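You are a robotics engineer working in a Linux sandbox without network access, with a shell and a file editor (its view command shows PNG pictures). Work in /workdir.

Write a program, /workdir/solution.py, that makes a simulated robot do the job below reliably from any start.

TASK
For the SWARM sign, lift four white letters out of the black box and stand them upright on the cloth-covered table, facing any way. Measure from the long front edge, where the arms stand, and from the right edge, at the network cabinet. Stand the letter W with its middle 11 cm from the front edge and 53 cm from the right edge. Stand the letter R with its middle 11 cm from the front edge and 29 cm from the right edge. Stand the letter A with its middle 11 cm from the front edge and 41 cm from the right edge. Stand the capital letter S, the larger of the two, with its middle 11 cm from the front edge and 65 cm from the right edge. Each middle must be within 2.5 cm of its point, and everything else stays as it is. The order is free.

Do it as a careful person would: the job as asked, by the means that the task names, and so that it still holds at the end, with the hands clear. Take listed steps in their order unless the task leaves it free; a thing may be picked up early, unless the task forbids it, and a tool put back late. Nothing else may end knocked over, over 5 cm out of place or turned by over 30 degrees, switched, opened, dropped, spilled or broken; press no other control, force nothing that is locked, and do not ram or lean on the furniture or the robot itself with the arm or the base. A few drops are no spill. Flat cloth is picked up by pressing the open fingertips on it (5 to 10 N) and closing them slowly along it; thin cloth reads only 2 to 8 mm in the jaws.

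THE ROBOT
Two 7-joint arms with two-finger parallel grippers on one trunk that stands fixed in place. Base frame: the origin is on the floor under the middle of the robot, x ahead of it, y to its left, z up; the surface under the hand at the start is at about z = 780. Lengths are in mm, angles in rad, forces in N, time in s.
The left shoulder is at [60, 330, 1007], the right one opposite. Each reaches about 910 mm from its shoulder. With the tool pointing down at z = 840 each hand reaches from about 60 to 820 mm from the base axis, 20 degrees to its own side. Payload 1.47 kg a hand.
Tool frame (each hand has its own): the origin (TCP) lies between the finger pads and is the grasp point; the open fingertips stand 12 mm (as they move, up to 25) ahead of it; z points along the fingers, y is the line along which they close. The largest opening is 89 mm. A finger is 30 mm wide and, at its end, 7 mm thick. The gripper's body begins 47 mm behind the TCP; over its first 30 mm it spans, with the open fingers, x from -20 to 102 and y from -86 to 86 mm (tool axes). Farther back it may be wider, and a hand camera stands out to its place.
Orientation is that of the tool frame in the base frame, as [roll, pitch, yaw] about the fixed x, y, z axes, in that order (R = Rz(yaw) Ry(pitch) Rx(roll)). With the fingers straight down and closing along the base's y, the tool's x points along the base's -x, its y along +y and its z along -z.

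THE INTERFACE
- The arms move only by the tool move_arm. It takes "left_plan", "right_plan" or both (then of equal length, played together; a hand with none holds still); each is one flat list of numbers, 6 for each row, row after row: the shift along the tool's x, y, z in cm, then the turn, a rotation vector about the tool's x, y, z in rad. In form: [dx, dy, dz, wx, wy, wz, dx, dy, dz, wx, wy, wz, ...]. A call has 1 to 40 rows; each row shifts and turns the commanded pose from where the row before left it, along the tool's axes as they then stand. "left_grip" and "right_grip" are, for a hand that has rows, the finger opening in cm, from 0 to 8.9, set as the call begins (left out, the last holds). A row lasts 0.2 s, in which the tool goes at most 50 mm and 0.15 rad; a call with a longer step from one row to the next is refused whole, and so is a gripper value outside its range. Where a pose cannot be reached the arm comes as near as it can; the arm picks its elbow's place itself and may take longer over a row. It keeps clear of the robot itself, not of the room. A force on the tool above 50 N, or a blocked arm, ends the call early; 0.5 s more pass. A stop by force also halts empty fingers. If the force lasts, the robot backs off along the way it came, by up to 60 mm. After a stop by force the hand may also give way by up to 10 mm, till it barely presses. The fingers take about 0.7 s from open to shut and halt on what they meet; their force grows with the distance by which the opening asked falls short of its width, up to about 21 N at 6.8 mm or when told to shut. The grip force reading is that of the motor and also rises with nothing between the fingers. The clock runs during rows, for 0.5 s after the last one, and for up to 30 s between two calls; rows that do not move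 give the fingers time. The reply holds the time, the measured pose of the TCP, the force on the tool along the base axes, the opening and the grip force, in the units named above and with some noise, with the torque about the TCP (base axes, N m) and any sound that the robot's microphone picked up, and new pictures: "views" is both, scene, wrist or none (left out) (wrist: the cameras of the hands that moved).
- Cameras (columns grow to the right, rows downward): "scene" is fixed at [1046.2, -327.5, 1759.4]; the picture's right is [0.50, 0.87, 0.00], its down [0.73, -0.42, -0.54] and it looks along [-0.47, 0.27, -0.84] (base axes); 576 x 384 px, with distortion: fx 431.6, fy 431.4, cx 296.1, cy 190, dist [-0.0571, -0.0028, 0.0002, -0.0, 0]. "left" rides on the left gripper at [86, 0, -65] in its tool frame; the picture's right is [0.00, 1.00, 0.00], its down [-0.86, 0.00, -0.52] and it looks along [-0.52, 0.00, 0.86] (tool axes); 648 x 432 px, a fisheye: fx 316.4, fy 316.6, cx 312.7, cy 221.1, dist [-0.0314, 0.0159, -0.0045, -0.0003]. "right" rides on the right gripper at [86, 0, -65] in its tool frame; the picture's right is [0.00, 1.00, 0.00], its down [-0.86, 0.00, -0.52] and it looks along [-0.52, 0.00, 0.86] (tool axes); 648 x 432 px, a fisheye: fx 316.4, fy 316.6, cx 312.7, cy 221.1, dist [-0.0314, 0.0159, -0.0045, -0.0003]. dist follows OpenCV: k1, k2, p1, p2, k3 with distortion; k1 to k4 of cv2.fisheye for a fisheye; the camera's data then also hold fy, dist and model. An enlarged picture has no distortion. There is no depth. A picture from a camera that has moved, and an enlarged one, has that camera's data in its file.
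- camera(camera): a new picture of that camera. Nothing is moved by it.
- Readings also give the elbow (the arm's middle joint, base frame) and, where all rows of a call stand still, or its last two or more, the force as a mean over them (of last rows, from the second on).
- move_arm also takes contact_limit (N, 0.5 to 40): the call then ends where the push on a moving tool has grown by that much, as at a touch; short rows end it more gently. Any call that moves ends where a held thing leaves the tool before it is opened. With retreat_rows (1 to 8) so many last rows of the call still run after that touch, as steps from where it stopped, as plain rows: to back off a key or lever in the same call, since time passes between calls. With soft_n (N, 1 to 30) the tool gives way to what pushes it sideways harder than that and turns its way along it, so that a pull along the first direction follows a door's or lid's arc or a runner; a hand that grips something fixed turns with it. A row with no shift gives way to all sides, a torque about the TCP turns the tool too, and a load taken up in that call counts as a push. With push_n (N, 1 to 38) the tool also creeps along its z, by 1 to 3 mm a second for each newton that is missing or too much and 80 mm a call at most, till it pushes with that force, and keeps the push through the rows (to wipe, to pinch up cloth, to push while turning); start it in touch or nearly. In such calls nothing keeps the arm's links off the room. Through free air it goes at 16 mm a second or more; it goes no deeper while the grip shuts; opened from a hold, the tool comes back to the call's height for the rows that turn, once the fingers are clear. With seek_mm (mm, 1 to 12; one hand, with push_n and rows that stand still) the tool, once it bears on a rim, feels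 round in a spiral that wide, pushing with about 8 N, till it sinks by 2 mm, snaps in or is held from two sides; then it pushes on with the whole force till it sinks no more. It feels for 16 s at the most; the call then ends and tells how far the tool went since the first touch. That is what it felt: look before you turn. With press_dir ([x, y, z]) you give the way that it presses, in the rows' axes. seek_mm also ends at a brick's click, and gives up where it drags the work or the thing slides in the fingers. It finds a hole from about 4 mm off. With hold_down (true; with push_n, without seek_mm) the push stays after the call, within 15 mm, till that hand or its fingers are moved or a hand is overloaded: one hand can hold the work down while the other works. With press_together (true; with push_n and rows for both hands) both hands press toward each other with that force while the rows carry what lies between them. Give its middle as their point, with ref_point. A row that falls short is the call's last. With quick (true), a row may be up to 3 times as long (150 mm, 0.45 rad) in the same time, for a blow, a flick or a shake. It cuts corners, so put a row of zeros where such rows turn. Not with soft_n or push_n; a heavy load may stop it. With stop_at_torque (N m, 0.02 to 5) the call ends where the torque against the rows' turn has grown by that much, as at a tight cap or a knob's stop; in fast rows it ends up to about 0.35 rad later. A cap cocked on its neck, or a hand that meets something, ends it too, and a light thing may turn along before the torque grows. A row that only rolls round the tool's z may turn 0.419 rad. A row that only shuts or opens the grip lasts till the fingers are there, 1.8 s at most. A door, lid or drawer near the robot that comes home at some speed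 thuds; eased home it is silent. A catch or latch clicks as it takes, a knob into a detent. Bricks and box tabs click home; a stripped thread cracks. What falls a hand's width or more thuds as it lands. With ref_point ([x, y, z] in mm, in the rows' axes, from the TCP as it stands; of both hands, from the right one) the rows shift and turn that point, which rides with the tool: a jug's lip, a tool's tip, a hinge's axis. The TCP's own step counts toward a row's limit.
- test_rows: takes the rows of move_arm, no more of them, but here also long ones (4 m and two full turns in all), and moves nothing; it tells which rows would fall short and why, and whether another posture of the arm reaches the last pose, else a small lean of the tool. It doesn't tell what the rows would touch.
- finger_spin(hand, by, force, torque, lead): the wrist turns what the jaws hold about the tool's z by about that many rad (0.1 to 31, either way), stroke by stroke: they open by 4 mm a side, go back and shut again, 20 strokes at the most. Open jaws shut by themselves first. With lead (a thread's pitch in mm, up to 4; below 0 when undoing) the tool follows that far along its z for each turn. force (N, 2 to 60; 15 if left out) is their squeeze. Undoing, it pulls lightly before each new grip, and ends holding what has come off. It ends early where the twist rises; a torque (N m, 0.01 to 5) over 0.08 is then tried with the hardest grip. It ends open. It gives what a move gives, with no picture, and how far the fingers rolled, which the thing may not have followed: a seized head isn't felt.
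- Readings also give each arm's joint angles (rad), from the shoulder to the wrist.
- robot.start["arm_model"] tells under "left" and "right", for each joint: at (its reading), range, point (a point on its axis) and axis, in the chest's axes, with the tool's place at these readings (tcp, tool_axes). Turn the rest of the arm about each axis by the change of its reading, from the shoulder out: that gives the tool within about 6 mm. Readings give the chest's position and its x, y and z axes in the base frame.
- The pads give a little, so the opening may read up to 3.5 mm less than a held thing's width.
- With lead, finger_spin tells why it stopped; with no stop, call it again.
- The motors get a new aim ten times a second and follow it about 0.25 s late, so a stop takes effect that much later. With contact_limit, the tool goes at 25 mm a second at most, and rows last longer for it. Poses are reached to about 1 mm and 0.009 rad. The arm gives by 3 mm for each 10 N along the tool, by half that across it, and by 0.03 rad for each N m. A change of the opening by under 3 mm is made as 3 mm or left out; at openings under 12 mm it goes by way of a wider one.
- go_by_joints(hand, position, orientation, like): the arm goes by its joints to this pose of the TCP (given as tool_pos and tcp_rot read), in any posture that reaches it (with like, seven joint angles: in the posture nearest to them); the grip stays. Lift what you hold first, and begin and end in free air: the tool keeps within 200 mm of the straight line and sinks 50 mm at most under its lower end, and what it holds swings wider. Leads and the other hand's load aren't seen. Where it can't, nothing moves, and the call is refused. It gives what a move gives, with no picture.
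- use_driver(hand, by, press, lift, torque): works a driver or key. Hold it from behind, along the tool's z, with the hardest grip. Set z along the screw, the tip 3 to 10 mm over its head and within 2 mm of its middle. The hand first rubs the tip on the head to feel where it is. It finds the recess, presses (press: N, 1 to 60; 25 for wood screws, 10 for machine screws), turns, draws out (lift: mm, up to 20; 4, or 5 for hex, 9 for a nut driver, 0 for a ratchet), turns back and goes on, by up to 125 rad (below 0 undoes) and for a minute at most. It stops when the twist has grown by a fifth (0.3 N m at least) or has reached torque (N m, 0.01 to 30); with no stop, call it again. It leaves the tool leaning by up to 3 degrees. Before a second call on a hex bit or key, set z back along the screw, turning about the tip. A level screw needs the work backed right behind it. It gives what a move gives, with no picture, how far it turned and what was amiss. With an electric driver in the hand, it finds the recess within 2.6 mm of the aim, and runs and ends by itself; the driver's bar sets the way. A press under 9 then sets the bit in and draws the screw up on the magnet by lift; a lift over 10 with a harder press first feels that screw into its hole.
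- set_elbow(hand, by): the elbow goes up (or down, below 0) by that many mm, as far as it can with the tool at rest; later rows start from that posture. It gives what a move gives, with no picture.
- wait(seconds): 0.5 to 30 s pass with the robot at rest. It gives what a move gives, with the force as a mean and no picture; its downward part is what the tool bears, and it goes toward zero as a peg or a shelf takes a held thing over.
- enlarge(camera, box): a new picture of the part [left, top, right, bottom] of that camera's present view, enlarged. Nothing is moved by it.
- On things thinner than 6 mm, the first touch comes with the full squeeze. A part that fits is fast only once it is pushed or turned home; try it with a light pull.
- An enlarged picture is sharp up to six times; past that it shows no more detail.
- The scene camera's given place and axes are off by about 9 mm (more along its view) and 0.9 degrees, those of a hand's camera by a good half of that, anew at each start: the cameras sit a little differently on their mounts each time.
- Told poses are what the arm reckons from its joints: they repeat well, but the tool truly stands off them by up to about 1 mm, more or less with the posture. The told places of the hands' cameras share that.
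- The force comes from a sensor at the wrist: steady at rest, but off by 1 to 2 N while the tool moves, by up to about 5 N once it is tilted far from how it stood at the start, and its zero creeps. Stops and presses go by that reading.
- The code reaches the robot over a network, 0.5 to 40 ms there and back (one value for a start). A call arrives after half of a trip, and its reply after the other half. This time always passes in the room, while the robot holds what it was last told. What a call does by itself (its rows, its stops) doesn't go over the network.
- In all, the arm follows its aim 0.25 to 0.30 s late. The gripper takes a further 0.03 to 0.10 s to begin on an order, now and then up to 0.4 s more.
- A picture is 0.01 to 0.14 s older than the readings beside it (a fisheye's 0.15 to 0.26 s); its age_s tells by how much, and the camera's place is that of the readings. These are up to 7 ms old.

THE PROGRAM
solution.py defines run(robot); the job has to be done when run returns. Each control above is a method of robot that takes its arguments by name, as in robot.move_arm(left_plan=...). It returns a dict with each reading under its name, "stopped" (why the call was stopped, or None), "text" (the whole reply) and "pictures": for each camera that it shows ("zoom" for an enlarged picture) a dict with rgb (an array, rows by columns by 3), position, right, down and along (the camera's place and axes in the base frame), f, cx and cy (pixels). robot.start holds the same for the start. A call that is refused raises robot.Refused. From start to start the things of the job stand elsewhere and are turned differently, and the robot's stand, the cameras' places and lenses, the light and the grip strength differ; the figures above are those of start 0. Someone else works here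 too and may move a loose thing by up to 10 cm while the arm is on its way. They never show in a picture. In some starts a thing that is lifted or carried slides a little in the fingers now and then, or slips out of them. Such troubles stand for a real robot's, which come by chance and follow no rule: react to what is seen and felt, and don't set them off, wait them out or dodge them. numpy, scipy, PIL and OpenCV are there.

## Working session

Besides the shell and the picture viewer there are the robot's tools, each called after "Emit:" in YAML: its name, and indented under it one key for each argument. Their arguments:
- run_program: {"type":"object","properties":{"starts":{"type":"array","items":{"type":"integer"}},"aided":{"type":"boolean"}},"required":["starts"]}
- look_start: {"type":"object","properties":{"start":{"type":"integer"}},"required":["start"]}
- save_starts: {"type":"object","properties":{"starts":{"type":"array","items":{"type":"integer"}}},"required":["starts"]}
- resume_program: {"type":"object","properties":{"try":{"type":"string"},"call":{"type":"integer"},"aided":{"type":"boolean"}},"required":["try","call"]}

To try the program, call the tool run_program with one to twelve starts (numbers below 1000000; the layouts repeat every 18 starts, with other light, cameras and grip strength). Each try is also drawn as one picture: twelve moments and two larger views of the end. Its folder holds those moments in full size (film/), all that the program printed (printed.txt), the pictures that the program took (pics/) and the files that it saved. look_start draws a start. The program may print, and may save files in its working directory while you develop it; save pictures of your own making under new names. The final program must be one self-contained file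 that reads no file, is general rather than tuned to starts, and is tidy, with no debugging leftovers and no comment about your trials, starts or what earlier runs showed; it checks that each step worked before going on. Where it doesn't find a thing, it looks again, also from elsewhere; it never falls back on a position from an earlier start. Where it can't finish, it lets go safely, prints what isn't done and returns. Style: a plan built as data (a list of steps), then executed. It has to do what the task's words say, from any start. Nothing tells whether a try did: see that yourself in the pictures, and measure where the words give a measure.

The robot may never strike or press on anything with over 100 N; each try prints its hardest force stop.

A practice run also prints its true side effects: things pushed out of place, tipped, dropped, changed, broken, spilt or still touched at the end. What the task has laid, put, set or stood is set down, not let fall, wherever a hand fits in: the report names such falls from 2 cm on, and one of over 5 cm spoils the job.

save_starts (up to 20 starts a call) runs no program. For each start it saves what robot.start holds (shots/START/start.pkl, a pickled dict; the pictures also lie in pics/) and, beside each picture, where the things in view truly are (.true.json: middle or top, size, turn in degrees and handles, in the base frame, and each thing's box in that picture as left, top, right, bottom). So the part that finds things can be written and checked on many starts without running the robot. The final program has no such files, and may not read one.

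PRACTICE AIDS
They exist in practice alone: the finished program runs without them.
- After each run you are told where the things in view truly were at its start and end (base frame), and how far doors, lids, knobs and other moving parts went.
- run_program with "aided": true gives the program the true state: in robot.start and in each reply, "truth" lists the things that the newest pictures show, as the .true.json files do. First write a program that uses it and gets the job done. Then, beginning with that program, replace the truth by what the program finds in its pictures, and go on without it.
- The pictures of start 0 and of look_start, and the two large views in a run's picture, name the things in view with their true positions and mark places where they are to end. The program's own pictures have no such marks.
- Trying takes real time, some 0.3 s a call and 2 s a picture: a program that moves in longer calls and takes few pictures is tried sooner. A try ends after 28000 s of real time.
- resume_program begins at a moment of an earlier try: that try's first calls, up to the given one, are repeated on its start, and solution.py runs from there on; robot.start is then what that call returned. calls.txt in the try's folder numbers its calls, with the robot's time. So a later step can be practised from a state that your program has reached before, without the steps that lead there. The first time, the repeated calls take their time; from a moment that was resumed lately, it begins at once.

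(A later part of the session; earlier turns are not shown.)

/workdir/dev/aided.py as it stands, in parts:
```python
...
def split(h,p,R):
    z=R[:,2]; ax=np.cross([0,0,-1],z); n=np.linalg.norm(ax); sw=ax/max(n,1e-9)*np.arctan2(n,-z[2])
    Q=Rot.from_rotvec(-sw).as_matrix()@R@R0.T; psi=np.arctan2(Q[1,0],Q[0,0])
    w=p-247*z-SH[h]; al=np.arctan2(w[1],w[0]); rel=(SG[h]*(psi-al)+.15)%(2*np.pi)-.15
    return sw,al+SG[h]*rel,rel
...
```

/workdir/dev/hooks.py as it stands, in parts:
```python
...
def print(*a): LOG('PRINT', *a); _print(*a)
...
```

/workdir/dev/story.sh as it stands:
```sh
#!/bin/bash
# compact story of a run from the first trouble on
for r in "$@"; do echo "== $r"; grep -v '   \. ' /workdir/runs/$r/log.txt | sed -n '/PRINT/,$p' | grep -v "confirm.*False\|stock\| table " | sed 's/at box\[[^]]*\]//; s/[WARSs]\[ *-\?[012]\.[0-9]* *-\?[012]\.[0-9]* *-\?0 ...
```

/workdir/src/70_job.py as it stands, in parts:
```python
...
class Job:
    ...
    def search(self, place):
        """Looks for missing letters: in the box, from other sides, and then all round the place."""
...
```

```bash
cd /workdir; sed -n '/^144 /,$p' runs/012_start12/log.txt | cut -c1-230; echo; grep -v '   \. ' runs/012_start20/log.txt | cut -c1-260 | sed -n '1,200p' | grep -v confirm
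```

```text
144 375 [1170]   . mo l [ 633.6   62.4 1034.8] o 87.6 F [0.2, 1.3, 0.0] j [ 0.6  0.7 -0.3  0.9  0.1  1.6  2.4]  
144 375 [1372] stock [641.   56.8 862. ] [{'s': (0.73), 'R': (0.66)}, {'s': (0.73), 'R': (0.66)}, {'s': (0.73), 'R': (0.66)}, {'s': (0.73), 'S': (0.72), 'R': (0.66)}]
144 375 [1372]    at box[641.   56.8 780. ] W[-0.4 -0.1  0. ] A[0.8 0.9 0. ] s[ 0.8 -0.1 -0.4] S[ 1.5 -0.2  0. ]up[0. 1. 0.]T90 R[1.2 0.  0. ]
144 375 [1396] MOVE S right d34 w49 o63 r6.5 lean26->64 st528 [524.4 154.5 813.8] -> [423. 181. 810.] up [0. 0. 1.]
145 411 [1432]   . go l [ 330.2  399.6 1100. ] o 87.6 F [-0.2, 1.5, -0.3] j [-0.1 -0.7 -0.1  2.2 -0.1  1.6 -2.4]  
146 414 [1437]   . go r [ 495.7  153.6 1004.7] o 53.6 F [1.3, 0.3, -0.4] j [ 1.   0.4 -0.1  1.5 -0.4  1.  -2. ]  
147 416 [1439]   . mo r [495.6 153.8 873.8] o 62.4 F [1.2, 0.2, -0.1] j [ 1.   0.5 -0.1  1.7 -0.5  0.7 -1.9]  
148 418 [1442]   . mo r [506.9 154.8 851.5] o 62.4 F [1.2, 0.1, -0.2] j [ 1.   0.6 -0.1  1.7 -0.5  0.7 -1.9] lim 
149 419 [1444]   . mo r [506.6 154.9 851.6] o 62.4 F [1.0, 0.1, -0.1] j [ 1.   0.6 -0.1  1.7 -0.5  0.7 -1.9]  
149 419 [1446] confirm S [-1.6  1. ] 2.3 0.87 [(0.25)] False
151 420 [1448]   . mo r [505.3 156.1 851.2] o 62.4 F [1.4, 0.2, -0.4] j [ 1.   0.6 -0.1  1.7 -0.5  0.7 -1.9]  
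152 424 [1453]   . mo r [523.2 155.4 813.7] o 62.4 F [1.1, 0.3, -0.3] j [ 1.   0.7 -0.1  1.6 -0.5  0.6 -1.9] lim 
153 424 [1454]   . mo r [523.  155.4 814. ] o 62.4 F [1.2, 0.3, -0.4] j [ 1.   0.7 -0.1  1.6 -0.5  0.6 -1.9]  
153 424 [1455] confirm S [ 1.4 -0.2] 3.1 0.81 [(0.48)] False
154 427 [1458]   . mo r [523.  155.4 814.1] o 49.1 F [1.1, 0.0, -0.3] j [ 1.   0.7 -0.1  1.6 -0.5  0.6 -1.9]  
155 428 [1460]   . mo r [523.2 156.3 816.9] o 49.1 F [0.3, -0.3, -0.5] j [ 1.   0.7 -0.1  1.6 -0.5  0.6 -1.9] lim 
156 430 [1463]   . mo r [522.8 155.7 943.5] o 49.1 F [0.9, 0.2, -0.7] j [ 0.9  0.5 -0.1  1.5 -0.4  0.9 -2. ]  
157 438 [1473]   . mo r [409.1 180.7 868.1] o 49.1 F [2.0, 0.3, -0.9] j [ 2.1  0.9 -1.   1.9 -0.8  0.5  2.1]  
158 443 [1480]   . mo r [409.2 181.7 827.4] o 49.1 F [1.8, 0.6, -0.3] j [ 2.1  1.  -1.   1.9 -0.8  0.5  2.2] lim stopped in row 20 (right hand): the force on the tool changed by as much as was asked; the
159 444 [1481]   . mo r [409.  182.  827.2] o 49.1 F [1.9, 0.5, -0.1] j [ 2.   1.  -1.   1.9 -0.8  0.5  2.2] lim stopped in row 3 (right hand): the force on the tool changed by as much as was asked; the 
160 445 [1482]   . mo r [409.  181.9 827.1] o 62.9 F [1.9, 0.5, -1.0] j [ 2.   1.  -1.   1.9 -0.8  0.5  2.2]  
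161 447 [1484]   . mo r [360.7 181.1 850.7] o 62.9 F [1.8, 0.4, -0.7] j [ 2.2  0.9 -1.   2.  -0.8  0.6  2.1]  
162 447 [1485]   . mo r [360.  181.8 871.3] o 62.9 F [1.9, 0.2, -0.8] j [ 2.2  0.8 -1.   2.  -0.8  0.6  2.1]  
163 448 [1486]   . mo r [360.4 181.6 871.1] o 62.9 F [2.0, 0.3, -0.9] j [ 2.2  0.8 -1.   2.  -0.8  0.6  2.1]  
164 449 [1487]   . mo r [360.4 181.6 871.1] o 62.9 F [2.0, 0.3, -0.8] j [ 2.2  0.8 -1.   2.  -0.8  0.6  2.1]  
165 450 [1487]   . mo r [360.4 181.6 871.1] o 62.9 F [1.8, 0.3, -1.0] j [ 2.2  0.8 -1.   2.  -0.8  0.6  2.1]  
165 450 [1487] PRINT Looking again: a place could not be seen from enough sides.
166 451 [1488]   . mo r [360.4 181.6 871.1] o 62.9 F [1.8, 0.3, -0.8] j [ 2.2  0.8 -1.   2.  -0.8  0.6  2.1]  
167 451 [1489]   . mo r [360.4 181.6 871.1] o 62.9 F [1.9, 0.4, -1.1] j [ 2.2  0.8 -1.   2.  -0.8  0.6  2.1]  
168 452 [1489]   . mo r [360.4 181.6 871.1] o 62.9 F [2.0, 0.5, -0.9] j [ 2.2  0.8 -1.   2.  -0.8  0.6  2.1]  
169 453 [1490]   . mo r [360.4 181.6 871.1] o 62.9 F [1.9, 0.4, -1.0] j [ 2.2  0.8 -1.   2.  -0.8  0.6  2.1]  
170 454 [1491]   . mo r [360.4 181.6 871.1] o 62.9 F [1.7, 0.5, -0.8] j [ 2.2  0.8 -1.   2.  -0.8  0.6  2.1]  
170 454 [1491] PRINT Could not stand the letters on their places: a place could not be seen from enough sides.
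171 455 [1492]   . mo r [360.4 181.6 871.1] o 62.9 F [1.8, 0.3, -0.9] j [ 2.2  0.8 -1.   2.  -0.8  0.6  2.1]  
171 455 [1492] PRINT Not in place: R, S.
171 455 [1492] table [ 313. -469.  780.] [array([ 2.9,  1.2, -5.8, -0.2, -0.5,  0. ]), array([ 1.7, -0.8, -4.6, -0.3,  0.3,  0.1])]

23 46 [66] feel 0.6112256587700813
33 62 [131] stock [ 638.  -124.   873.5] [{}, {'W': (0.83), 'S': (0.84), 'A': (0.79), 'R': (0.76), 's': (0.79)}]
33 62 [131]    at box[ 639.2 -119.5  780. ] W[-0.7 -0.3  0. ] S[-1.1 -0.1  0. ] A[-0.9 -0.2  0. ] R[-1.1 -0.2  0. ] s[-1.   0.  -0.4]
33 62 [176] MOVE W right d34 w40 o54 r7.0 lean0->0 st539 [ 643.3 -177.3  871.9] -> [423.  11. 810.] up [0. 0. 1.]
50 108 [266] MOVE A right d11.5 w40 o46 r2.0 lean0->0 st533 [ 610.1 -112.2  894.4] -> [ 610.5 -126.2  852. ] up [0. 0. 1.]
67 142 [333] MOVE A right d34 w40 o54 r5.6 lean0->0 st523 [ 610.6 -126.4  871.9] -> [ 423. -109.  810.] up [0. 0. 1.]
85 176 [406] MOVE S right d6.5 w40 o44 r2.0 lean0->0 st591 [650.9 -57.2 899.4] -> [660.9 -57.6 852. ] up [-0.  0.  1.]
102 205 [457] MOVE S right d34 w40 o49 r3.2 lean0->0 st594 [660.2 -57.7 871.9] -> [423. 131. 810.] up [0. 0. 1.]
120 237 [524] MOVE R right d6.5 w40 o54 r3.0 lean0->0 st548 [597.9 -50.7 899.4] -> [624.9 -64.7 852. ] up [-0. -0.  1.]
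137 265 [563] MOVE R right d34 w40 o54 r7.0 lean0->0 st560 [623.9 -61.5 871.9] -> [ 423. -229.  810.] up [0. 0. 1.]
149 285 [590] PRINT forced R 22 [ 547.  -124.7  917.1]
151 287 [593] PRINT Looking again: forced.
162 303 [641] stock [ 546.5 -124.8  820. ] [{}, {'R': (0.77)}]
162 303 [641]    at box[ 591.7 -125.3  780. ] W[-1.3 -0.4  0. ] S[ 0.2 -1.2  0. ] A[0.1 0.3 0. ] s[42.  -1.  -0.4]T15 R[-0.3  0.2  0. ]
170 326 [683] stock [ 639.2 -119.5  862. ] [{'R': (0.8)}, {'R': (0.8), 's': (0.74)}]
170 326 [683]    at box[ 591.6 -125.6  780. ] W[-1.3 -0.4  0. ] S[ 0.2 -1.2  0. ] A[0.1 0.3 0. ] R[-0.2 -0.2  0. ] s[-1.4  0.4  1.7]up[-0.2  0.   1. ]T15
170 326 [725] MOVE R right d6.5 w40 o54 r3.7 lean0->0 st485 [ 556.7 -117.7  899.4] -> [567.3 -94.2 852. ] up [ 0. -0.  1.]
186 364 [788] MOVE R right d34 w40 o54 r5.0 lean0->0 st498 [567.2 -90.1 871.9] -> [ 423. -229.  810.] up [0. 0. 1.]
214 440 [1185] stock [ 631.6 -113.6  862. ] [{'s': (0.72)}]
214 440 [1185]    at box[ 591.5 -125.9  780. ] W[-1.3 -0.4  0. ] S[ 0.2 -1.2  0. ] A[0.1 0.3 0. ] R[-0.1  0.4  0. ] s[-1.5  0.5  0.8]up[-0.2  0.   1. ]T15
214 440 [1374] PRINT Could not stand the letters on their places: no way was found to take s.
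215 476 [1402] PRINT Not in place: s.
215 476 [1402] table [ 313. -519.  780.] [array([-7.9, -0.8, -4.2, -0.2, -0.1,  0.1]), array([ 1.2,  2.3,  6.1,  0.4,  0.2, -0.4])]
```

```bash
cd /workdir; sed -n '/^256 /,$p' runs/012_start25/log.txt | grep -v '   \. ' | cut -c1-260; echo ...; sed -n '/^162 /,/^185 /p' runs/012_start25/log.txt | cut -c1-200 | head -60
```

```text
256 739 [2026] stock [435.1 268.4 820. ] [{}, {}, {'S': (0.8)}]
256 739 [2026]    at box[559.4  40.7 780. ] W[0.2 0.4 0. ] A[0.1 0.3 0. ] s[ 1.1  0.7 -0.4] R[0.6 0.8 0. ] S[ 0.4 -0.2  0. ]up[0. 1. 0.]T90
256 739 [2054] MOVE S right d25 w49 o63 r6.6 lean43->47 st497 [441.5 182.9 824.4] -> [472. 183. 810.] up [0. 0. 1.]
261 784 [2084] confirm S [-0.8 -0.9] 1.6 0.81 [] False
265 789 [2090] confirm S [-0.2  0.1] 0.3 0.78 [] False
283 826 [2122] stock [472. 183. 820.] [{'S': (0.85), 'W': (0.83), 'R': (0.78)}]
283 826 [2122]    at box[559.4  40.7 780. ] A[0.1 0.3 0. ] s[ 1.1  0.7 -0.4] S[0.9 0.3 0. ] W[-0.   0.2  0. ] R[-0.   0.5  0. ]
283 826 [2231] MOVE R left d6.5 w40 o54 r3.0 lean0->0 st444 [500.3  98.9 899.4] -> [529.4  90.  852. ] up [-0. -0.  1.]
287 864 [2251] confirm R [-0.1  0.2] 0.3 0.72 [(0.24), (0.38)] False
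291 868 [2256] confirm R [-0.1  0. ] 0.1 0.71 [(0.37), (0.29)] False
299 879 [2267] confirm R [0.1 0. ] 0.2 0.85 [(0.44)] False
299 879 [2366] MOVE R left d34 w40 o54 r5.2 lean0->0 st463 [528.9  93.4 871.9] -> [ 472. -177.  810.] up [0. 0. 1.]
304 914 [2384] confirm R [ 0.1 -0. ] 0.2 0.84 [(0.28), (0.23)] False
308 920 [2390] confirm R [-0.1  0.4] 0.5 0.86 [(0.24), (0.28)] False
317 937 [2410] confirm R [-0.   0.3] 0.4 0.86 [(0.19), (0.55)] False
327 982 [2604] stock [443.   66.2 820. ] [{'W': (0.84), 'S': (0.77)}]
327 982 [2604]    at box[558.7  41.1 780. ] A[0.1 0.3 0. ] s[ 1.1  0.7 -0.4] R[-0.   1.3  0. ] W[0.1 0.3 0. ] S[1.2 0.6 0. ]
335 1002 [2621] stock [593.1  52.7 862. ] [{'s': (0.74)}]
335 1002 [2621]    at box[559.2  40.3 780. ] A[0.1 0.3 0. ] R[-0.   1.3  0. ] W[0.1 0.3 0. ] S[1.2 0.6 0. ] s[ 0.6  0.9 -0.4]
335 1002 [2756] PRINT Could not stand the letters on their places: no way was found to take W, s.
336 1038 [2774] PRINT Not in place: W, s.
336 1038 [2774] table [ 362. -467.  780.] [array([ 2.8, -1.2, -6.5, -0.2, -0.1, -0.2]), array([ 4.4, -4.6, -0.9, -0.1, -0.2, -0.1])]
...
162 386 [1507]   . mo l [490.9 265.5 993.3] o 88.0 F [-0.1, -0.3, 0.3] j [ 0.3 -0.1 -0.1  2.  -0.1  1.2  2.3]  
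162 386 [1510] stock [492. 263. 820.] [{'S': (0.77)}]
162 386 [1510]    at box[559.4  40.7 780. ] W[0.2 0.4 0. ] A[0.1 0.3 0. ] s[ 1.1  0.7 -0.4] R[0.6 0.8 0. ] S[0.  0.2 0. ]up[-0.  1.  0.]T90
162 386 [1537] MOVE S right d34 w49 o63 r5.1 lean43->47 st585 [468.9 264.7 811. ] -> [472. 183. 810.] up [0. 0. 1.]
163 419 [1565]   . go l [ 330.5  400.  1100.1] o 88.0 F [0.2, -0.1, 0.4] j [-0.1 -0.7 -0.1  2.2 -0.1  1.6 -2.4]  
163 419 [1566]  refused go_by_joints it found no way there; nothing moved
163 419 [1566] PRINT Looking again: the right hand can't go there: it found no way there; nothing moved.
164 420 [1567]   . go r [ 322.7 -392.1  993.7] o 53.6 F [0.1, -0.5, 0.7] j [-0.2 -0.7 -0.   2.6  0.   1.3 -2.4]  
165 421 [1568]   . mo r [ 322.7 -392.1  993.5] o 87.6 F [0.1, -0.4, 0.5] j [-0.2 -0.7 -0.   2.6  0.   1.3 -2.4]  
166 422 [1571]   . mo r [ 322.7 -392.1  993.5] o 87.6 F [0.0, -0.3, 0.4] j [-0.2 -0.7 -0.   2.6  0.   1.3 -2.4]  
167 424 [1574]   . go r [ 317.4 -409.9  992.8] o 87.6 F [0.2, 0.0, 0.5] j [-0.4 -0.8 -0.   2.7  0.2  1.2 -1.1]  
168 425 [1576]   . mo r [ 317.6 -409.6  992.9] o 87.6 F [-0.2, -0.6, 0.5] j [-0.4 -0.8 -0.   2.7  0.2  1.2 -1.1]  
169 428 [1580]   . go r [ 314.7 -382.8  991.9] o 87.6 F [-0.2, -0.5, 0.7] j [-0.  -1.  -0.   2.7 -0.2  1.2  0.9]  
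170 429 [1582]   . mo r [ 314.7 -382.8  992. ] o 87.6 F [-0.1, -0.5, 0.5] j [-0.  -1.  -0.   2.7 -0.2  1.2  0.9]  
171 431 [1585]   . go r [ 327.3 -402.9  993.4] o 87.6 F [-0.1, -0.3, 0.8] j [-0.2 -0.6  0.   2.5 -0.1  1.3  2.3]  
172 432 [1588]   . mo r [ 327.2 -402.8  993.4] o 87.6 F [-0.1, -0.5, 0.8] j [-0.2 -0.6  0.   2.5 -0.1  1.3  2.3]  
172 432 [1588] stock [ 329.1 -401.   820. ] [{}]
172 432 [1588]    at box[559.4  40.7 780. ] W[0.2 0.4 0. ] A[0.1 0.3 0. ] s[ 1.1  0.7 -0.4] R[0.6 0.8 0. ]
173 438 [1595]   . go r [ 330.  -400.1 1099.8] o 87.6 F [0.2, -0.6, 0.4] j [-0.1 -0.7 -0.1  2.2 -0.1  1.6 -2.4]  
174 440 [1597]   . go l [459.7 258.6 992.8] o 88.0 F [0.2, 0.0, 0.1] j [ 0.7 -0.2 -0.5  2.2 -0.1  1.2 -2.4]  
175 441 [1599]   . mo l [459.6 259.1 993.2] o 88.0 F [0.1, 0.0, 0.3] j [ 0.7 -0.2 -0.5  2.2 -0.1  1.2 -2.4]  
176 443 [1601]   . go l [462.  277.5 992.4] o 88.0 F [0.0, 0.0, 0.2] j [-0.3 -0.3  0.3  2.3  0.3  1.1 -1.2]  
177 444 [1604]   . mo l [462.  277.5 992.5] o 88.0 F [0.2, -0.1, 0.2] j [-0.3 -0.3  0.3  2.3  0.3  1.1 -1.2]  
178 447 [1607]   . go l [448.5 254.5 992.2] o 88.0 F [0.1, 0.1, 0.1] j [ 0.6 -0.4 -0.3  2.4 -0.3  1.   1. ]  
179 448 [1609]   . mo l [448.6 254.4 992.2] o 88.0 F [0.1, 0.1, 0.3] j [ 0.6 -0.4 -0.3  2.4 -0.3  1.   1. ]  
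180 450 [1612]   . go l [468.  267.2 993.5] o 88.0 F [-0.1, -0.1, 0.4] j [ 0.3 -0.2 -0.1  2.1 -0.1  1.2  2.3]  
181 451 [1614]   . mo l [467.9 267.4 993.6] o 88.0 F [0.0, -0.2, 0.4] j [ 0.3 -0.2 -0.1  2.1 -0.1  1.2  2.3]  
181 451 [1620] stock [468.9 264.7 820. ] [{}, {}, {'S': (0.79)}]
181 451 [1620]    at box[559.4  40.7 780. ] W[0.2 0.4 0. ] A[0.1 0.3 0. ] s[ 1.1  0.7 -0.4] R[0.6 0.8 0. ] S[0.1 0.1 0. ]up[0. 1. 0.]T90
181 451 [1650] MOVE S right d25 w49 o63 r6.1 lean34->56 st595 [475.  264.  826.1] -> [472. 183. 810.] up [0. 0. 1.]
182 487 [1685]   . go l [ 329.8  400.1 1099.8] o 88.0 F [-0.1, 0.1, 0.3] j [-0.1 -0.7 -0.1  2.2 -0.1  1.6 -2.4]  
183 490 [1688]   . go r [ 443.4  266.8 1005.5] o 87.6 F [0.2, -0.5, 0.7] j [ 1.4  0.8 -0.5  1.1 -0.3  1.2 -1.8]  
184 492 [1691]   . mo r [442.6 267.8 995.5] o 62.4 F [-0.2, -0.1, 1.1] j [ 1.4  0.8 -0.5  1.1 -0.3  1.1 -1.8]  
184 492 [1691] PRINT Looking again: the right hand did not get there (it fell short).
185 494 [1692]   . go r [ 329.8 -400.1 1100.2] o 62.4 F [-0.4, -0.5, 0.3] j [-0.1 -0.7 -0.1  2.2 -0.1  1.6 -2.4]  
```

```bash
cd /workdir; grep -v '   \. ' runs/012_start25/log.txt | grep -v confirm | sed -n '1,22p' | cut -c1-220; sed -n '/^108 /,/^119 /p' runs/012_start25/log.txt | cut -c1-200; echo; sed -n '/^143 /,/^153 /p' runs/012_start20/log.txt | cut -c1-200; for r in runs/01[012]_start*; do echo $r $(grep -o 'at box\[[^]]*\]' $r/log.txt | sed -n '1p;$p' | tr '\n' ' '); done | awk '{print}' | cut -c1-100
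```

```text
23 47 [67] feel 0.21122565877010402
33 63 [144] stock [597.   -7.  873.5] [{}, {'W': (0.83), 'A': (0.84), 'R': (0.76), 'S': (0.76), 's': (0.73)}]
33 63 [144]    at box[588.7   1.3 780. ] W[-0.4  0.4  0. ] A[-0.5  0.5  0. ] R[-0.3  0.7  0. ] S[-0.1  0.5  0. ] s[-0.6  0.1 -0.4]
33 63 [170] MOVE W right d34 w40 o54 r7.0 lean0->0 st534 [592.6 -56.6 871.9] -> [472.  63. 810.] up [0. 0. 1.]
50 113 [279] MOVE A left d11.5 w40 o46 r2.1 lean0->0 st535 [559.5   8.5 894.4] -> [559.7  -5.5 852. ] up [-0. -0.  1.]
68 152 [345] MOVE A left d34 w40 o54 r6.6 lean0->0 st538 [559.3  -6.3 871.9] -> [472. -57. 810.] up [0. 0. 1.]
86 188 [412] MOVE S left d6.5 w40 o44 r2.0 lean0->0 st545 [600.9  63.5 899.4] -> [610.9  62.9 852. ] up [-0. -0.  1.]
103 221 [471] MOVE S left d34 w40 o49 r3.1 lean0->0 st550 [611.9  61.  871.9] -> [472. 183. 810.] up [0. 0. 1.]
115 242 [501] PRINT forced S 8 [552.9 112.3 917.5]
117 245 [504] PRINT Looking again: forced.
128 265 [1014] stock [553.  112.3 820. ] [{}, {'W': (0.8), 'R': (0.6), 's': (0.59)}, {'W': (0.8), 'S': (0.74), 'R': (0.61), 's': (0.61)}, {'W': (0.8), 'S': (0.74), 'R': (0.64), 's': (0.61)}]
128 265 [1014]    at box[559.   40.8 780. ] A[0.2 0.3 0. ] W[0.2 0.4 0. ] S[ 0.3  0.6 -0.3]up[-1.  -0.  -0.1]T92 R[0.2 0.7 0. ] s[ 0.5  0.9 -0.4]
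136 311 [1175] stock [588.7   1.3 862. ] [{'A': (0.81), 'S': (0.75), 's': (0.72), 'R': (0.64)}, {'A': (0.81), 'S': (0.75), 's': (0.72), 'R': (0.67)}, {'A': (0.81), 'S': (0.75), 's': (0.72), 'R': (0.67)}, {'A': (0.81), 'S
136 311 [1175]    at box[559.4  40.7 780. ] W[0.2 0.4 0. ] A[0.1 0.3 0. ] S[-0.2  1.1  0. ]up[ 1.  -0.   0.2]T92 s[ 1.1  0.7 -0.4] R[0.6 0.8 0. ]
136 311 [1407] MOVE S left d34 w60 o74 r3.1 lean27->67 st613 [555.3  67.1 865. ] -> [492. 263. 800.] up [0. 1. 0.]
162 386 [1510] stock [492. 263. 820.] [{'S': (0.77)}]
162 386 [1510]    at box[559.4  40.7 780. ] W[0.2 0.4 0. ] A[0.1 0.3 0. ] s[ 1.1  0.7 -0.4] R[0.6 0.8 0. ] S[0.  0.2 0. ]up[-0.  1.  0.]T90
162 386 [1537] MOVE S right d34 w49 o63 r5.1 lean43->47 st585 [468.9 264.7 811. ] -> [472. 183. 810.] up [0. 0. 1.]
163 419 [1566]  refused go_by_joints it found no way there; nothing moved
163 419 [1566] PRINT Looking again: the right hand can't go there: it found no way there; nothing moved.
172 432 [1588] stock [ 329.1 -401.   820. ] [{}]
172 432 [1588]    at box[559.4  40.7 780. ] W[0.2 0.4 0. ] A[0.1 0.3 0. ] s[ 1.1  0.7 -0.4] R[0.6 0.8 0. ]
108 232 [480]   . mo l [612.4  61.  913.5] o 48.4 F [0.1, -0.3, 0.1] j [ 0.5  0.5 -0.1  1.5  0.   1.1  1.9]  
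108 232 [485] confirm S [ 0.1 -0.3] 0.5 0.63 [(0.34)] False
110 233 [486]   . mo l [612.4  61.  913.5] o 48.4 F [0.2, -0.1, 0.2] j [ 0.5  0.5 -0.1  1.5  0.   1.1  1.9]  
111 237 [489]   . mo l [612.1  60.6 871.8] o 48.4 F [0.1, -0.2, 0.4] j [ 0.5  0.6 -0.1  1.5  0.   1.   1.9] lim 
112 237 [490]   . mo l [612.2  60.6 871.8] o 48.4 F [0.0, -0.2, 0.3] j [ 0.5  0.6 -0.1  1.5  0.   1.   1.9]  
112 237 [494] confirm S [0.3 1.8] 1.9 0.59 [(0.2), (0.23), (0.21)] False
113 240 [497]   . mo l [612.1  60.6 871.9] o 40.0 F [0.2, -0.3, 0.3] j [ 0.5  0.6 -0.1  1.5  0.   1.   1.9]  
114 241 [498]   . mo l [611.7  61.1 910.9] o 40.0 F [0.1, -0.3, -0.8] j [ 0.5  0.5 -0.1  1.5  0.   1.1  1.9]  
115 242 [501]   . mo l [552.9 112.3 917.5] o 40.0 F [1.3, -1.0, 0.9] j [ 0.5  0.5 -0.1  1.4  0.1  1.5  1.9]  
115 242 [501] PRINT forced S 8 [552.9 112.3 917.5]
116 243 [503]   . mo l [552.9 112.3 916.6] o 74.8 F [0.0, -0.2, 0.1] j [ 0.5  0.5 -0.1  1.4  0.1  1.5  1.9]  
117 245 [504]   . mo l [553.  112.3 916.6] o 0.0 F [0.0, -0.4, 0.2] j [ 0.5  0.5 -0.1  1.4  0.1  1.5  1.9]  
117 245 [504] PRINT Looking again: forced.
118 246 [506]   . mo l [565.6 109.1 958.6] o 0.0 F [-0.3, -0.3, 0.3] j [ 0.4  0.6 -0.1  1.3  0.1  1.6  1.9]  
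119 247 [508]   . mo l [ 566.1  109.8 1004.4] o 0.0 F [-0.3, -0.4, 0.5] j [ 0.4  0.6 -0.1  1.1  0.1  1.7  1.9]  

runs/010_start0 at box[690. 71.7 780. ] at box[689.8 71.4 780. ]
runs/010_start1 at box[689.2 -84.8 780. ] at box[689.3 -85. 780. ]
runs/010_start10 at box[640.1 232.7 780. ] at box[640.1 232.6 780. ]
runs/010_start11 at box[690.2 193.3 780. ] at box[690.2 193.3 780. ]
runs/010_start12 at box[641. 56.9 780. ] at box[641.1 56.9 780. ]
runs/010_start2 at box[ 639.6 -119. 780. ] at box[ 639.8 -119.1 780. ]
runs/010_start4 at box[ 691.2 -173. 780. ] at box[ 691. -172.9 780. ]
runs/010_start5 at box[640.9 123.2 780. ] at box[640.8 123.2 780. ]
runs/010_start6 at box[689.5 129.5 780. ] at box[689.3 129.5 780. ]
runs/010_start7 at box[589. 0.7 780. ] at box[589.5 0.2 780. ]
runs/010_start8 at box[ 689.9 -122.6 780. ] at box[ 689.7 -122.7 780. ]
runs/010_start9 at box[ 689.7 -192.7 780. ] at box[ 689.6 -192.8 780. ]
runs/011_start0 at box[690.1 71.8 780. ] at box[690. 71.3 780. ]
runs/011_start1 at box[689.1 -85.2 780. ] at box[689.3 -85.1 780. ]
runs/011_start10 at box[640.3 232.8 780. ] at box[640.2 232.7 780. ]
runs/011_start11 at box[690.3 193.3 780. ] at box[690.4 193.4 780. ]
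runs/011_start13 at box[ 690.1 -165.3 780. ] at box[ 690. -164.8 780. ]
runs/011_start14 at box[689.5 -94.3 780. ] at box[689.6 -94.3 780. ]
runs/011_start15 at box[688.5 165.4 780. ] at box[688.6 165.4 780. ]
runs/011_start2 at box[ 639.7 -118.3 780. ] at box[ 639.8 -118.6 780. ]
runs/011_start3 at box[689.4 144.8 780. ] at box[689.5 144.5 780. ]
runs/011_start4 at box[ 691.3 -173.3 780. ] at box[ 691.2 -173.3 780. ]
runs/011_start6 at box[689.5 129.6 780. ] at box[689.5 129.6 780. ]
runs/011_start7 at box[589.2 0.2 780. ] at box[588.4 0.9 780. ]
runs/012_start12 at box[641. 57. 780.] at box[641. 56.8 780. ]
runs/012_start16 at box[687.7 -49.6 780. ] at box[687.7 -49.6 780. ]
runs/012_start17 at box[671.6 51. 780. ] at box[671.4 50.8 780. ]
runs/012_start18 at box[689. 71.6 780. ] at box[689.1 71.3 780. ]
runs/012_start19 at box[689.3 -86.2 780. ] at box[689.3 -86.2 780. ]
runs/012_start20 at box[ 639.2 -119.5 780. ] at box[ 591.5 -125.9 780. ]
runs/012_start21 at box[689.3 144.2 780. ] at box[689.4 144.2 780. ]
runs/012_start22 at box[ 690.2 -173.9 780. ] at box[ 664.4 -176.5 780. ]
runs/012_start25 at box[588.7 1.3 780. ] at box[559.2 40.3 780. ]
runs/012_start5 at box[640.9 123. 780. ] at box[640.6 123.2 780. ]
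runs/012_start8 at box[ 689.9 -122.2 780. ] at box[ 689.8 -121.8 780. ]
runs/012_start9 at box[ 689.7 -193. 780. ] at box[ 647.3 -192.3 780. ]
```

```bash
cd /workdir; python - <<'E'
import glob,re,numpy as np
rows=[]
for f in glob.glob('runs/01[012]_*/log.txt'):
    for l in open(f):
        m=re.search(r'\. (mo|go) ([lr]) \[([^\]]*)\].* j \[([^\]]*)\]',l)
        if m:
            p=np.array(m[3].split(),float); j=np.array(m[4].split(),float); s=1 if m[2]=='l' else -1
            rows.append((s*p[1],f[5:17],m[2],p,j))
rows.sort(key=lambda r:r[0])
seen=set()
for r in rows:
    k=(r[1],r[2])
    if k in seen: continue
    seen.add(k); print(r[1],r[2],r[3],r[4])
    if len(seen)>22: break
E
grep -h "not where\|met something\|in the way\|slipped\|stuck\|come to rest\|did not close\|can't\|drawn\|not felt" runs/01[012]_*/log.txt | sed 's/^[^P]*PRINT//; s/ [WARSs] / X /' | sort | uniq -c; grep -l "MOVE.* d0 " runs/*/log.txt
```

```text
012_start16/ l [ 490.5 -307.9  832.7] [ 1.5  1.2 -0.6  1.1 -0.7  0.7  1.8]
012_start25/ r [ 412.9  271.4 1005.3] [ 1.8  0.8 -0.7  1.3 -0.6  1.   1.7]
011_start2/l r [483.3 252.6 935.4] [ 0.9  0.5  0.1  1.7 -0.5  0.2  0.6]
011_start3/l l [ 472.4 -226.4 1005.1] [ 0.9  0.8  0.1  0.8 -0.   1.4  2.5]
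012_start18/ l [ 473.4 -226.3  830. ] [ 0.9  1.   0.1  1.  -0.1  1.2  2.5]
010_start5/l l [ 423.8 -224.9  872.9] [ 0.9  0.8  0.1  1.2 -0.1  1.2  2.6]
012_start5/l l [ 423.9 -223.8  863.9] [ 0.9  0.8  0.1  1.2 -0.1  1.1  2.6]
012_start21/ l [ 473.3 -223.7  829.3] [ 0.8  1.   0.2  1.  -0.2  1.2 -0.6]
011_start0/l l [ 473.8 -222.9  884.6] [ 0.9  0.9  0.1  0.9 -0.1  1.3  2.5]
010_start0/l l [ 474.9 -222.7 1004.6] [ 0.9  0.8  0.   0.9 -0.   1.4  2.5]
010_start1/l l [ 471.8 -213.8  872.9] [0.7 0.6 0.3 1.5 0.1 0.7 2.3]
012_start8/l r [ 456.5  195.5 1005.1] [ 1.   0.8  0.   0.8 -0.3  1.6  1.8]
010_start8/l r [ 473.1  182.3 1005.1] [ 0.8  0.7  0.1  0.9 -0.1  1.5 -0.6]
012_start12/ r [409.  182.  827.2] [ 2.   1.  -1.   1.9 -0.8  0.5  2.2]
011_start14/ r [472.  179.9 867.5] [ 0.7  0.7  0.2  1.4 -0.1  1.  -0.7]
010_start12/ l [ 423.7 -175.8  883.6] [ 0.9  0.6  0.1  1.5 -0.   1.1  2.5]
011_start11/ l [ 472.5 -174.7  866.1] [ 0.8  0.7  0.1  1.3 -0.1  1.1  2.5]
010_start11/ l [ 472.1 -174.4  835.4] [ 0.8  0.8  0.1  1.3 -0.1  1.1  2.5]
010_start7/l l [ 472.5 -173.9  844. ] [ 0.9  0.7  0.   1.3 -0.   1.1  2.5]
011_start7/l l [ 471.9 -173.8 1003.6] [ 0.8  0.7  0.2  0.9 -0.1  1.5 -0.6]
012_start25/ l [ 471.6 -173.8  829.7] [ 0.7  0.8  0.3  1.3 -0.2  1.  -0.6]
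011_start15/ l [ 473.6 -172.8  867.7] [ 0.8  0.7  0.1  1.3 -0.1  1.1  2.5]
012_start9/l r [ 472.2  133.7 1004.4] [ 0.7  0.5  0.2  1.2 -0.1  1.4 -0.7]
      1  Looking again: X did not come to rest.
     29  Looking again: X is not where it was expected.
      2  Looking again: the fingers did not close on S.
      2  Looking again: the left hand can't go there: it found no way there; nothing moved.
      2  Looking again: the right hand can't go there: it found no way there; nothing moved.
runs/012_start5/log.txt
```

View /workdir/start0/pics/000_scene.png

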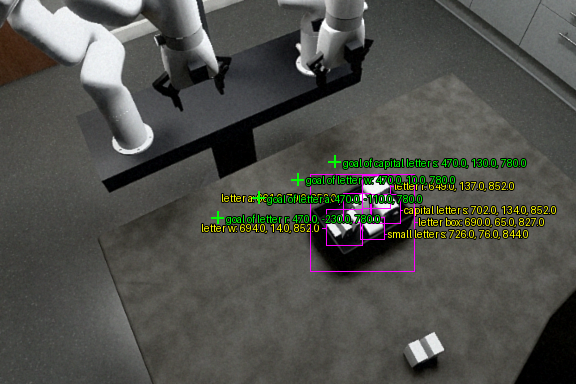

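```bash
cd /workdir; dev/story.sh 012_start5 012_start16; n=$(grep -n "MOVE.* d0 " runs/012_start5/log.txt | head -1 | cut -d: -f1); sed -n "$n,+22p" runs/012_start5/log.txt | cut -c1-190
```

```text
== 012_start5
46 !: W did not come to rest.
70 MOVE W left d34 w40 o54 r7 lean0->0 st577 [645 67 871.9] -> [424 13 810.] up [0 0 1.]
87 MOVE A left d11 w40 o44 r2 lean0->0 st528 [612 131 894.4] -> [612 117 852 ] up [-0 -0 1.]
104 MOVE A left d34 w40 o54 r4 lean0->0 st527 [611 117 871.9] -> [ 424 -107 810.] up [0 0 1.]
109 confirm A [ 4 12.2] 14 0.37 [(0.66), (0.66), (0.14)] True
109 !: A is not where it was expected.
120 MOVE A left d34 w40 o54 r7 lean0->0 st537 [610 87 871.9] -> [ 424 -107 810.] up [0 0 1.]
131 PRINT forced A -24 [592 69 964.8]
133 !: forced.
143 A[ 1 2 -0.2]up[-0 -0 -0.3]T110 
143 MOVE S left d6 w40 o44 r2 lean0->0 st552 [652 186 899.4] -> [662 185 852 ] up [-0 -0 1.]
159 MOVE S left d34 w40 o49 r3 lean0->0 st556 [663 184 871.9] -> [424 133 810.] up [0 0 1.]
177 MOVE R left d6 w40 o54 r3 lean0->0 st501 [600 192 899.4] -> [627 178 852 ] up [0 0 1.]
194 MOVE R left d34 w40 o54 r7 lean0->0 st524 [628 180 871.9] -> [ 424 -227 810.] up [0 0 1.]
212 MOVE A left d0 w14 o14 r10 lean0->0 st576 [629 52 905.5] -> [634 76 841.8] up [-0 -0 -0.3]
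233 A[ 0 0 -0.2]up[-0 0 -0.3]T110 
233 MOVE A left d34 w40 o49 r4 lean0->0 st565 [633 71 872 ] -> [484 293 799.8] up [-0 0 -0.3]
259 A[ 0 0 -0.2]up[-0 -0 -0.3]T110
259 MOVE A left d16 w40 o54 r5 lean43->67 st558 [501 293 822.5] -> [ 424 -107 810.] up [0 0 1.]
312 PRINT All four letters stand on their places.
== 012_start16
79 PRINT forced A -3 [621 -64 965.4]
81 !: forced.
91 A[ 0 1 -0.2]up[ 0 0 -0.3]T110 
91 MOVE S left d6 w38 o52 r3 lean5->5 st628 [695 13 900.2] -> [709 12 852 ] up [-0 0 1.]
101 !: the fingers did not close on S.
112 A[-0 0 -0.2]up[ 0 0 -0.3]T110 
112 MOVE S right d6 w40 o49 r1 lean15->15 st630 [700 4 898.4] -> [709 13 852 ] up [0 0 1.]
128 MOVE S right d34 w40 o49 r3 lean14->14 st637 [709 8 872 ] -> [423 133 810.] up [0 0 1.]
146 MOVE R left d6 w40 o54 r3 lean0->0 st604 [646 19 899.4] -> [673 5 852 ] up [-0 -0 1.]
164 MOVE R left d34 w40 o54 r7 lean0->0 st627 [674 9 871.9] -> [ 423 -227 810.] up [0 0 1.]
182 MOVE A right d34 w40 o54 r7 lean9->9 st553 [657 -65 873.3] -> [ 523 -347 799.8] up [ 0 0 -0.3]
210 A[-0 -0 -0.2]up[ 0 -0 -0.3]T110 
210 MOVE A right d34 w60 o74 r4 lean32->64 st319 [ 516 -336 820.3] -> [ 523 -307 800.] up [0 1 0.]
236 A[-0 0 0 ]up[0 1 0.]T90 
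236 MOVE A left d34 w47 o61 r4 lean52->38 st613 [ 505 -306 817.2] -> [ 423 -107 810.] up [0 0 1.]
237 refused go_by_joints it found no way there; nothing moved
237 !: the left hand can't go there: it found no way there; nothing moved.
255 A[-0 0 0 ]up[-0 -1 0.]T90 
255 MOVE A left d34 w49 o63 r2 lean43->47 st623 [ 509 -306 819.2] -> [ 423 -107 810.] up [0 0 1.]
256 refused go_by_joints it found no way there; nothing moved
256 !: the left hand can't go there: it found no way there; nothing moved.
273 A[-0 0 0 ]up[0 1 0.]T90 
273 MOVE A left d16 w31 o45 r5 lean60->30 st602 [ 490 -306 832.3] -> [ 423 -107 810.] up [0 0 1.]
287 !: the left hand did not get there (stopped in row 11 (left hand): the held thing left the tool; the commanded pose is now the
306 MOVE A right d34 w40 o54 r7 lean0->0 st355 [ 420 -107 829.9] -> [ 423 -107 810.] up [0 0 1.]
353 PRINT All four letters stand on their places.
212 469 [1063] MOVE A left d0 w14 o14 r10.8 lean0->0 st576 [629.   52.1 905.5] -> [634.6  76.9 841.8] up [-0.9 -0.  -0.3]
213 481 [1069]   . mo l [ 424.2 -223.6 1005. ] o 53.6 F [-0.1, 0.0, 0.1] j [ 0.9  0.7  0.1  0.9 -0.1  1.5  2.6]  
214 484 [1072]   . go l [ 629.4   52.4 1005.5] o 53.6 F [-0.1, -0.4, 0.7] j [ 0.4  0.6  0.   1.1 -0.   1.4  0.5]  
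215 485 [1073]   . mo l [628.8  52.1 938.5] o 13.6 F [-0.3, -0.4, 0.1] j [ 0.4  0.6  0.   1.3 -0.   1.2  0.5]  
216 487 [1074]   . mo l [628.7  52.2 913.2] o 13.6 F [-0.2, -0.4, 0.3] j [ 0.4  0.6  0.   1.3 -0.   1.2  0.5] lim 
217 488 [1076]   . mo l [628.7  52.2 913.6] o 13.6 F [-0.3, -0.5, 0.4] j [ 0.4  0.6  0.   1.3 -0.   1.2  0.5]  
217 488 [1078] confirm A [-1.4 -1. ] 1.7 0.72 [(0.52), (0.39)] False
219 490 [1080]   . mo l [628.7  51.7 907.8] o 13.6 F [-0.1, -0.3, 1.3] j [ 0.4  0.6  0.   1.4 -0.   1.2  0.5] lim stopped in row 5 (left hand): the force on the tool changed by as much as wa
220 491 [1081]   . mo l [628.7  51.6 907.8] o 13.6 F [-0.3, -0.5, 1.0] j [ 0.4  0.6  0.   1.4 -0.   1.2  0.5] lim stopped in row 3 (left hand): the force on the tool changed by as much as wa
221 493 [1083]   . mo l [618.   78.9 907.5] o 13.6 F [0.6, -1.5, 4.5] j [ 0.4  0.5  0.   1.5 -0.   1.1  0.4]  
222 494 [1084]   . mo l [618.   78.9 907.5] o 13.6 F [0.6, -1.4, 4.9] j [ 0.4  0.5  0.   1.5 -0.   1.1  0.4]  
223 495 [1085]   . mo l [617.3  79.3 923.7] o 13.6 F [-0.2, -0.6, 0.4] j [ 0.4  0.5  0.   1.5 -0.   1.2  0.4]  
224 496 [1085]   . mo l [ 617.3   78.9 1000.9] o 13.6 F [0.1, -0.8, 0.0] j [ 0.4  0.5  0.   1.3 -0.   1.4  0.4]  
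225 500 [1088]   . go l [ 623.4   73.3 1035.6] o 13.6 F [0.2, -0.5, 0.4] j [ 0.2  0.6  0.3  1.  -0.1  1.6 -2.4]  
226 501 [1089]   . mo l [ 623.7   73.7 1035.5] o 87.6 F [0.0, -0.1, 0.2] j [ 0.2  0.6  0.3  1.  -0.1  1.6 -2.4]  
227 502 [1091]   . mo l [ 623.7   73.8 1035.5] o 87.6 F [0.1, -0.3, 0.3] j [ 0.2  0.6  0.3  1.  -0.1  1.6 -2.4]  
228 504 [1092]   . go l [ 631.2   90.9 1035.5] o 87.6 F [0.1, -0.4, 0.7] j [ 0.2  0.4  0.1  1.3  0.1  1.3 -1. ]  
229 505 [1094]   . mo l [ 631.3   90.7 1035.2] o 87.6 F [-0.1, -0.5, 0.6] j [ 0.2  0.4  0.1  1.3  0.1  1.3 -1. ]  
230 508 [1096]   . go l [ 612.3   71.4 1034.2] o 87.6 F [0.1, -0.3, 0.3] j [ 0.6  0.3 -0.1  1.5 -0.1  1.1  0.8]  
231 508 [1097]   . mo l [ 612.2   71.5 1034. ] o 87.6 F [0.0, -0.4, 0.4] j [ 0.6  0.3 -0.1  1.5 -0.1  1.1  0.8]  
232 511 [1099]   . go l [ 633.8   79.6 1035.4] o 87.6 F [-0.2, -0.3, 0.1] j [ 0.5  0.7 -0.1  0.9  0.   1.6  2.2]  
233 511 [1101]   . mo l [ 634.1   79.8 1035.7] o 87.6 F [-0.2, -0.4, 0.4] j [ 0.5  0.7 -0.1  0.9  0.   1.6  2.2]  
233 511 [1108] stock [634.6  76.9 862. ] [{'A': (0.81), 's': (0.74)}]
```

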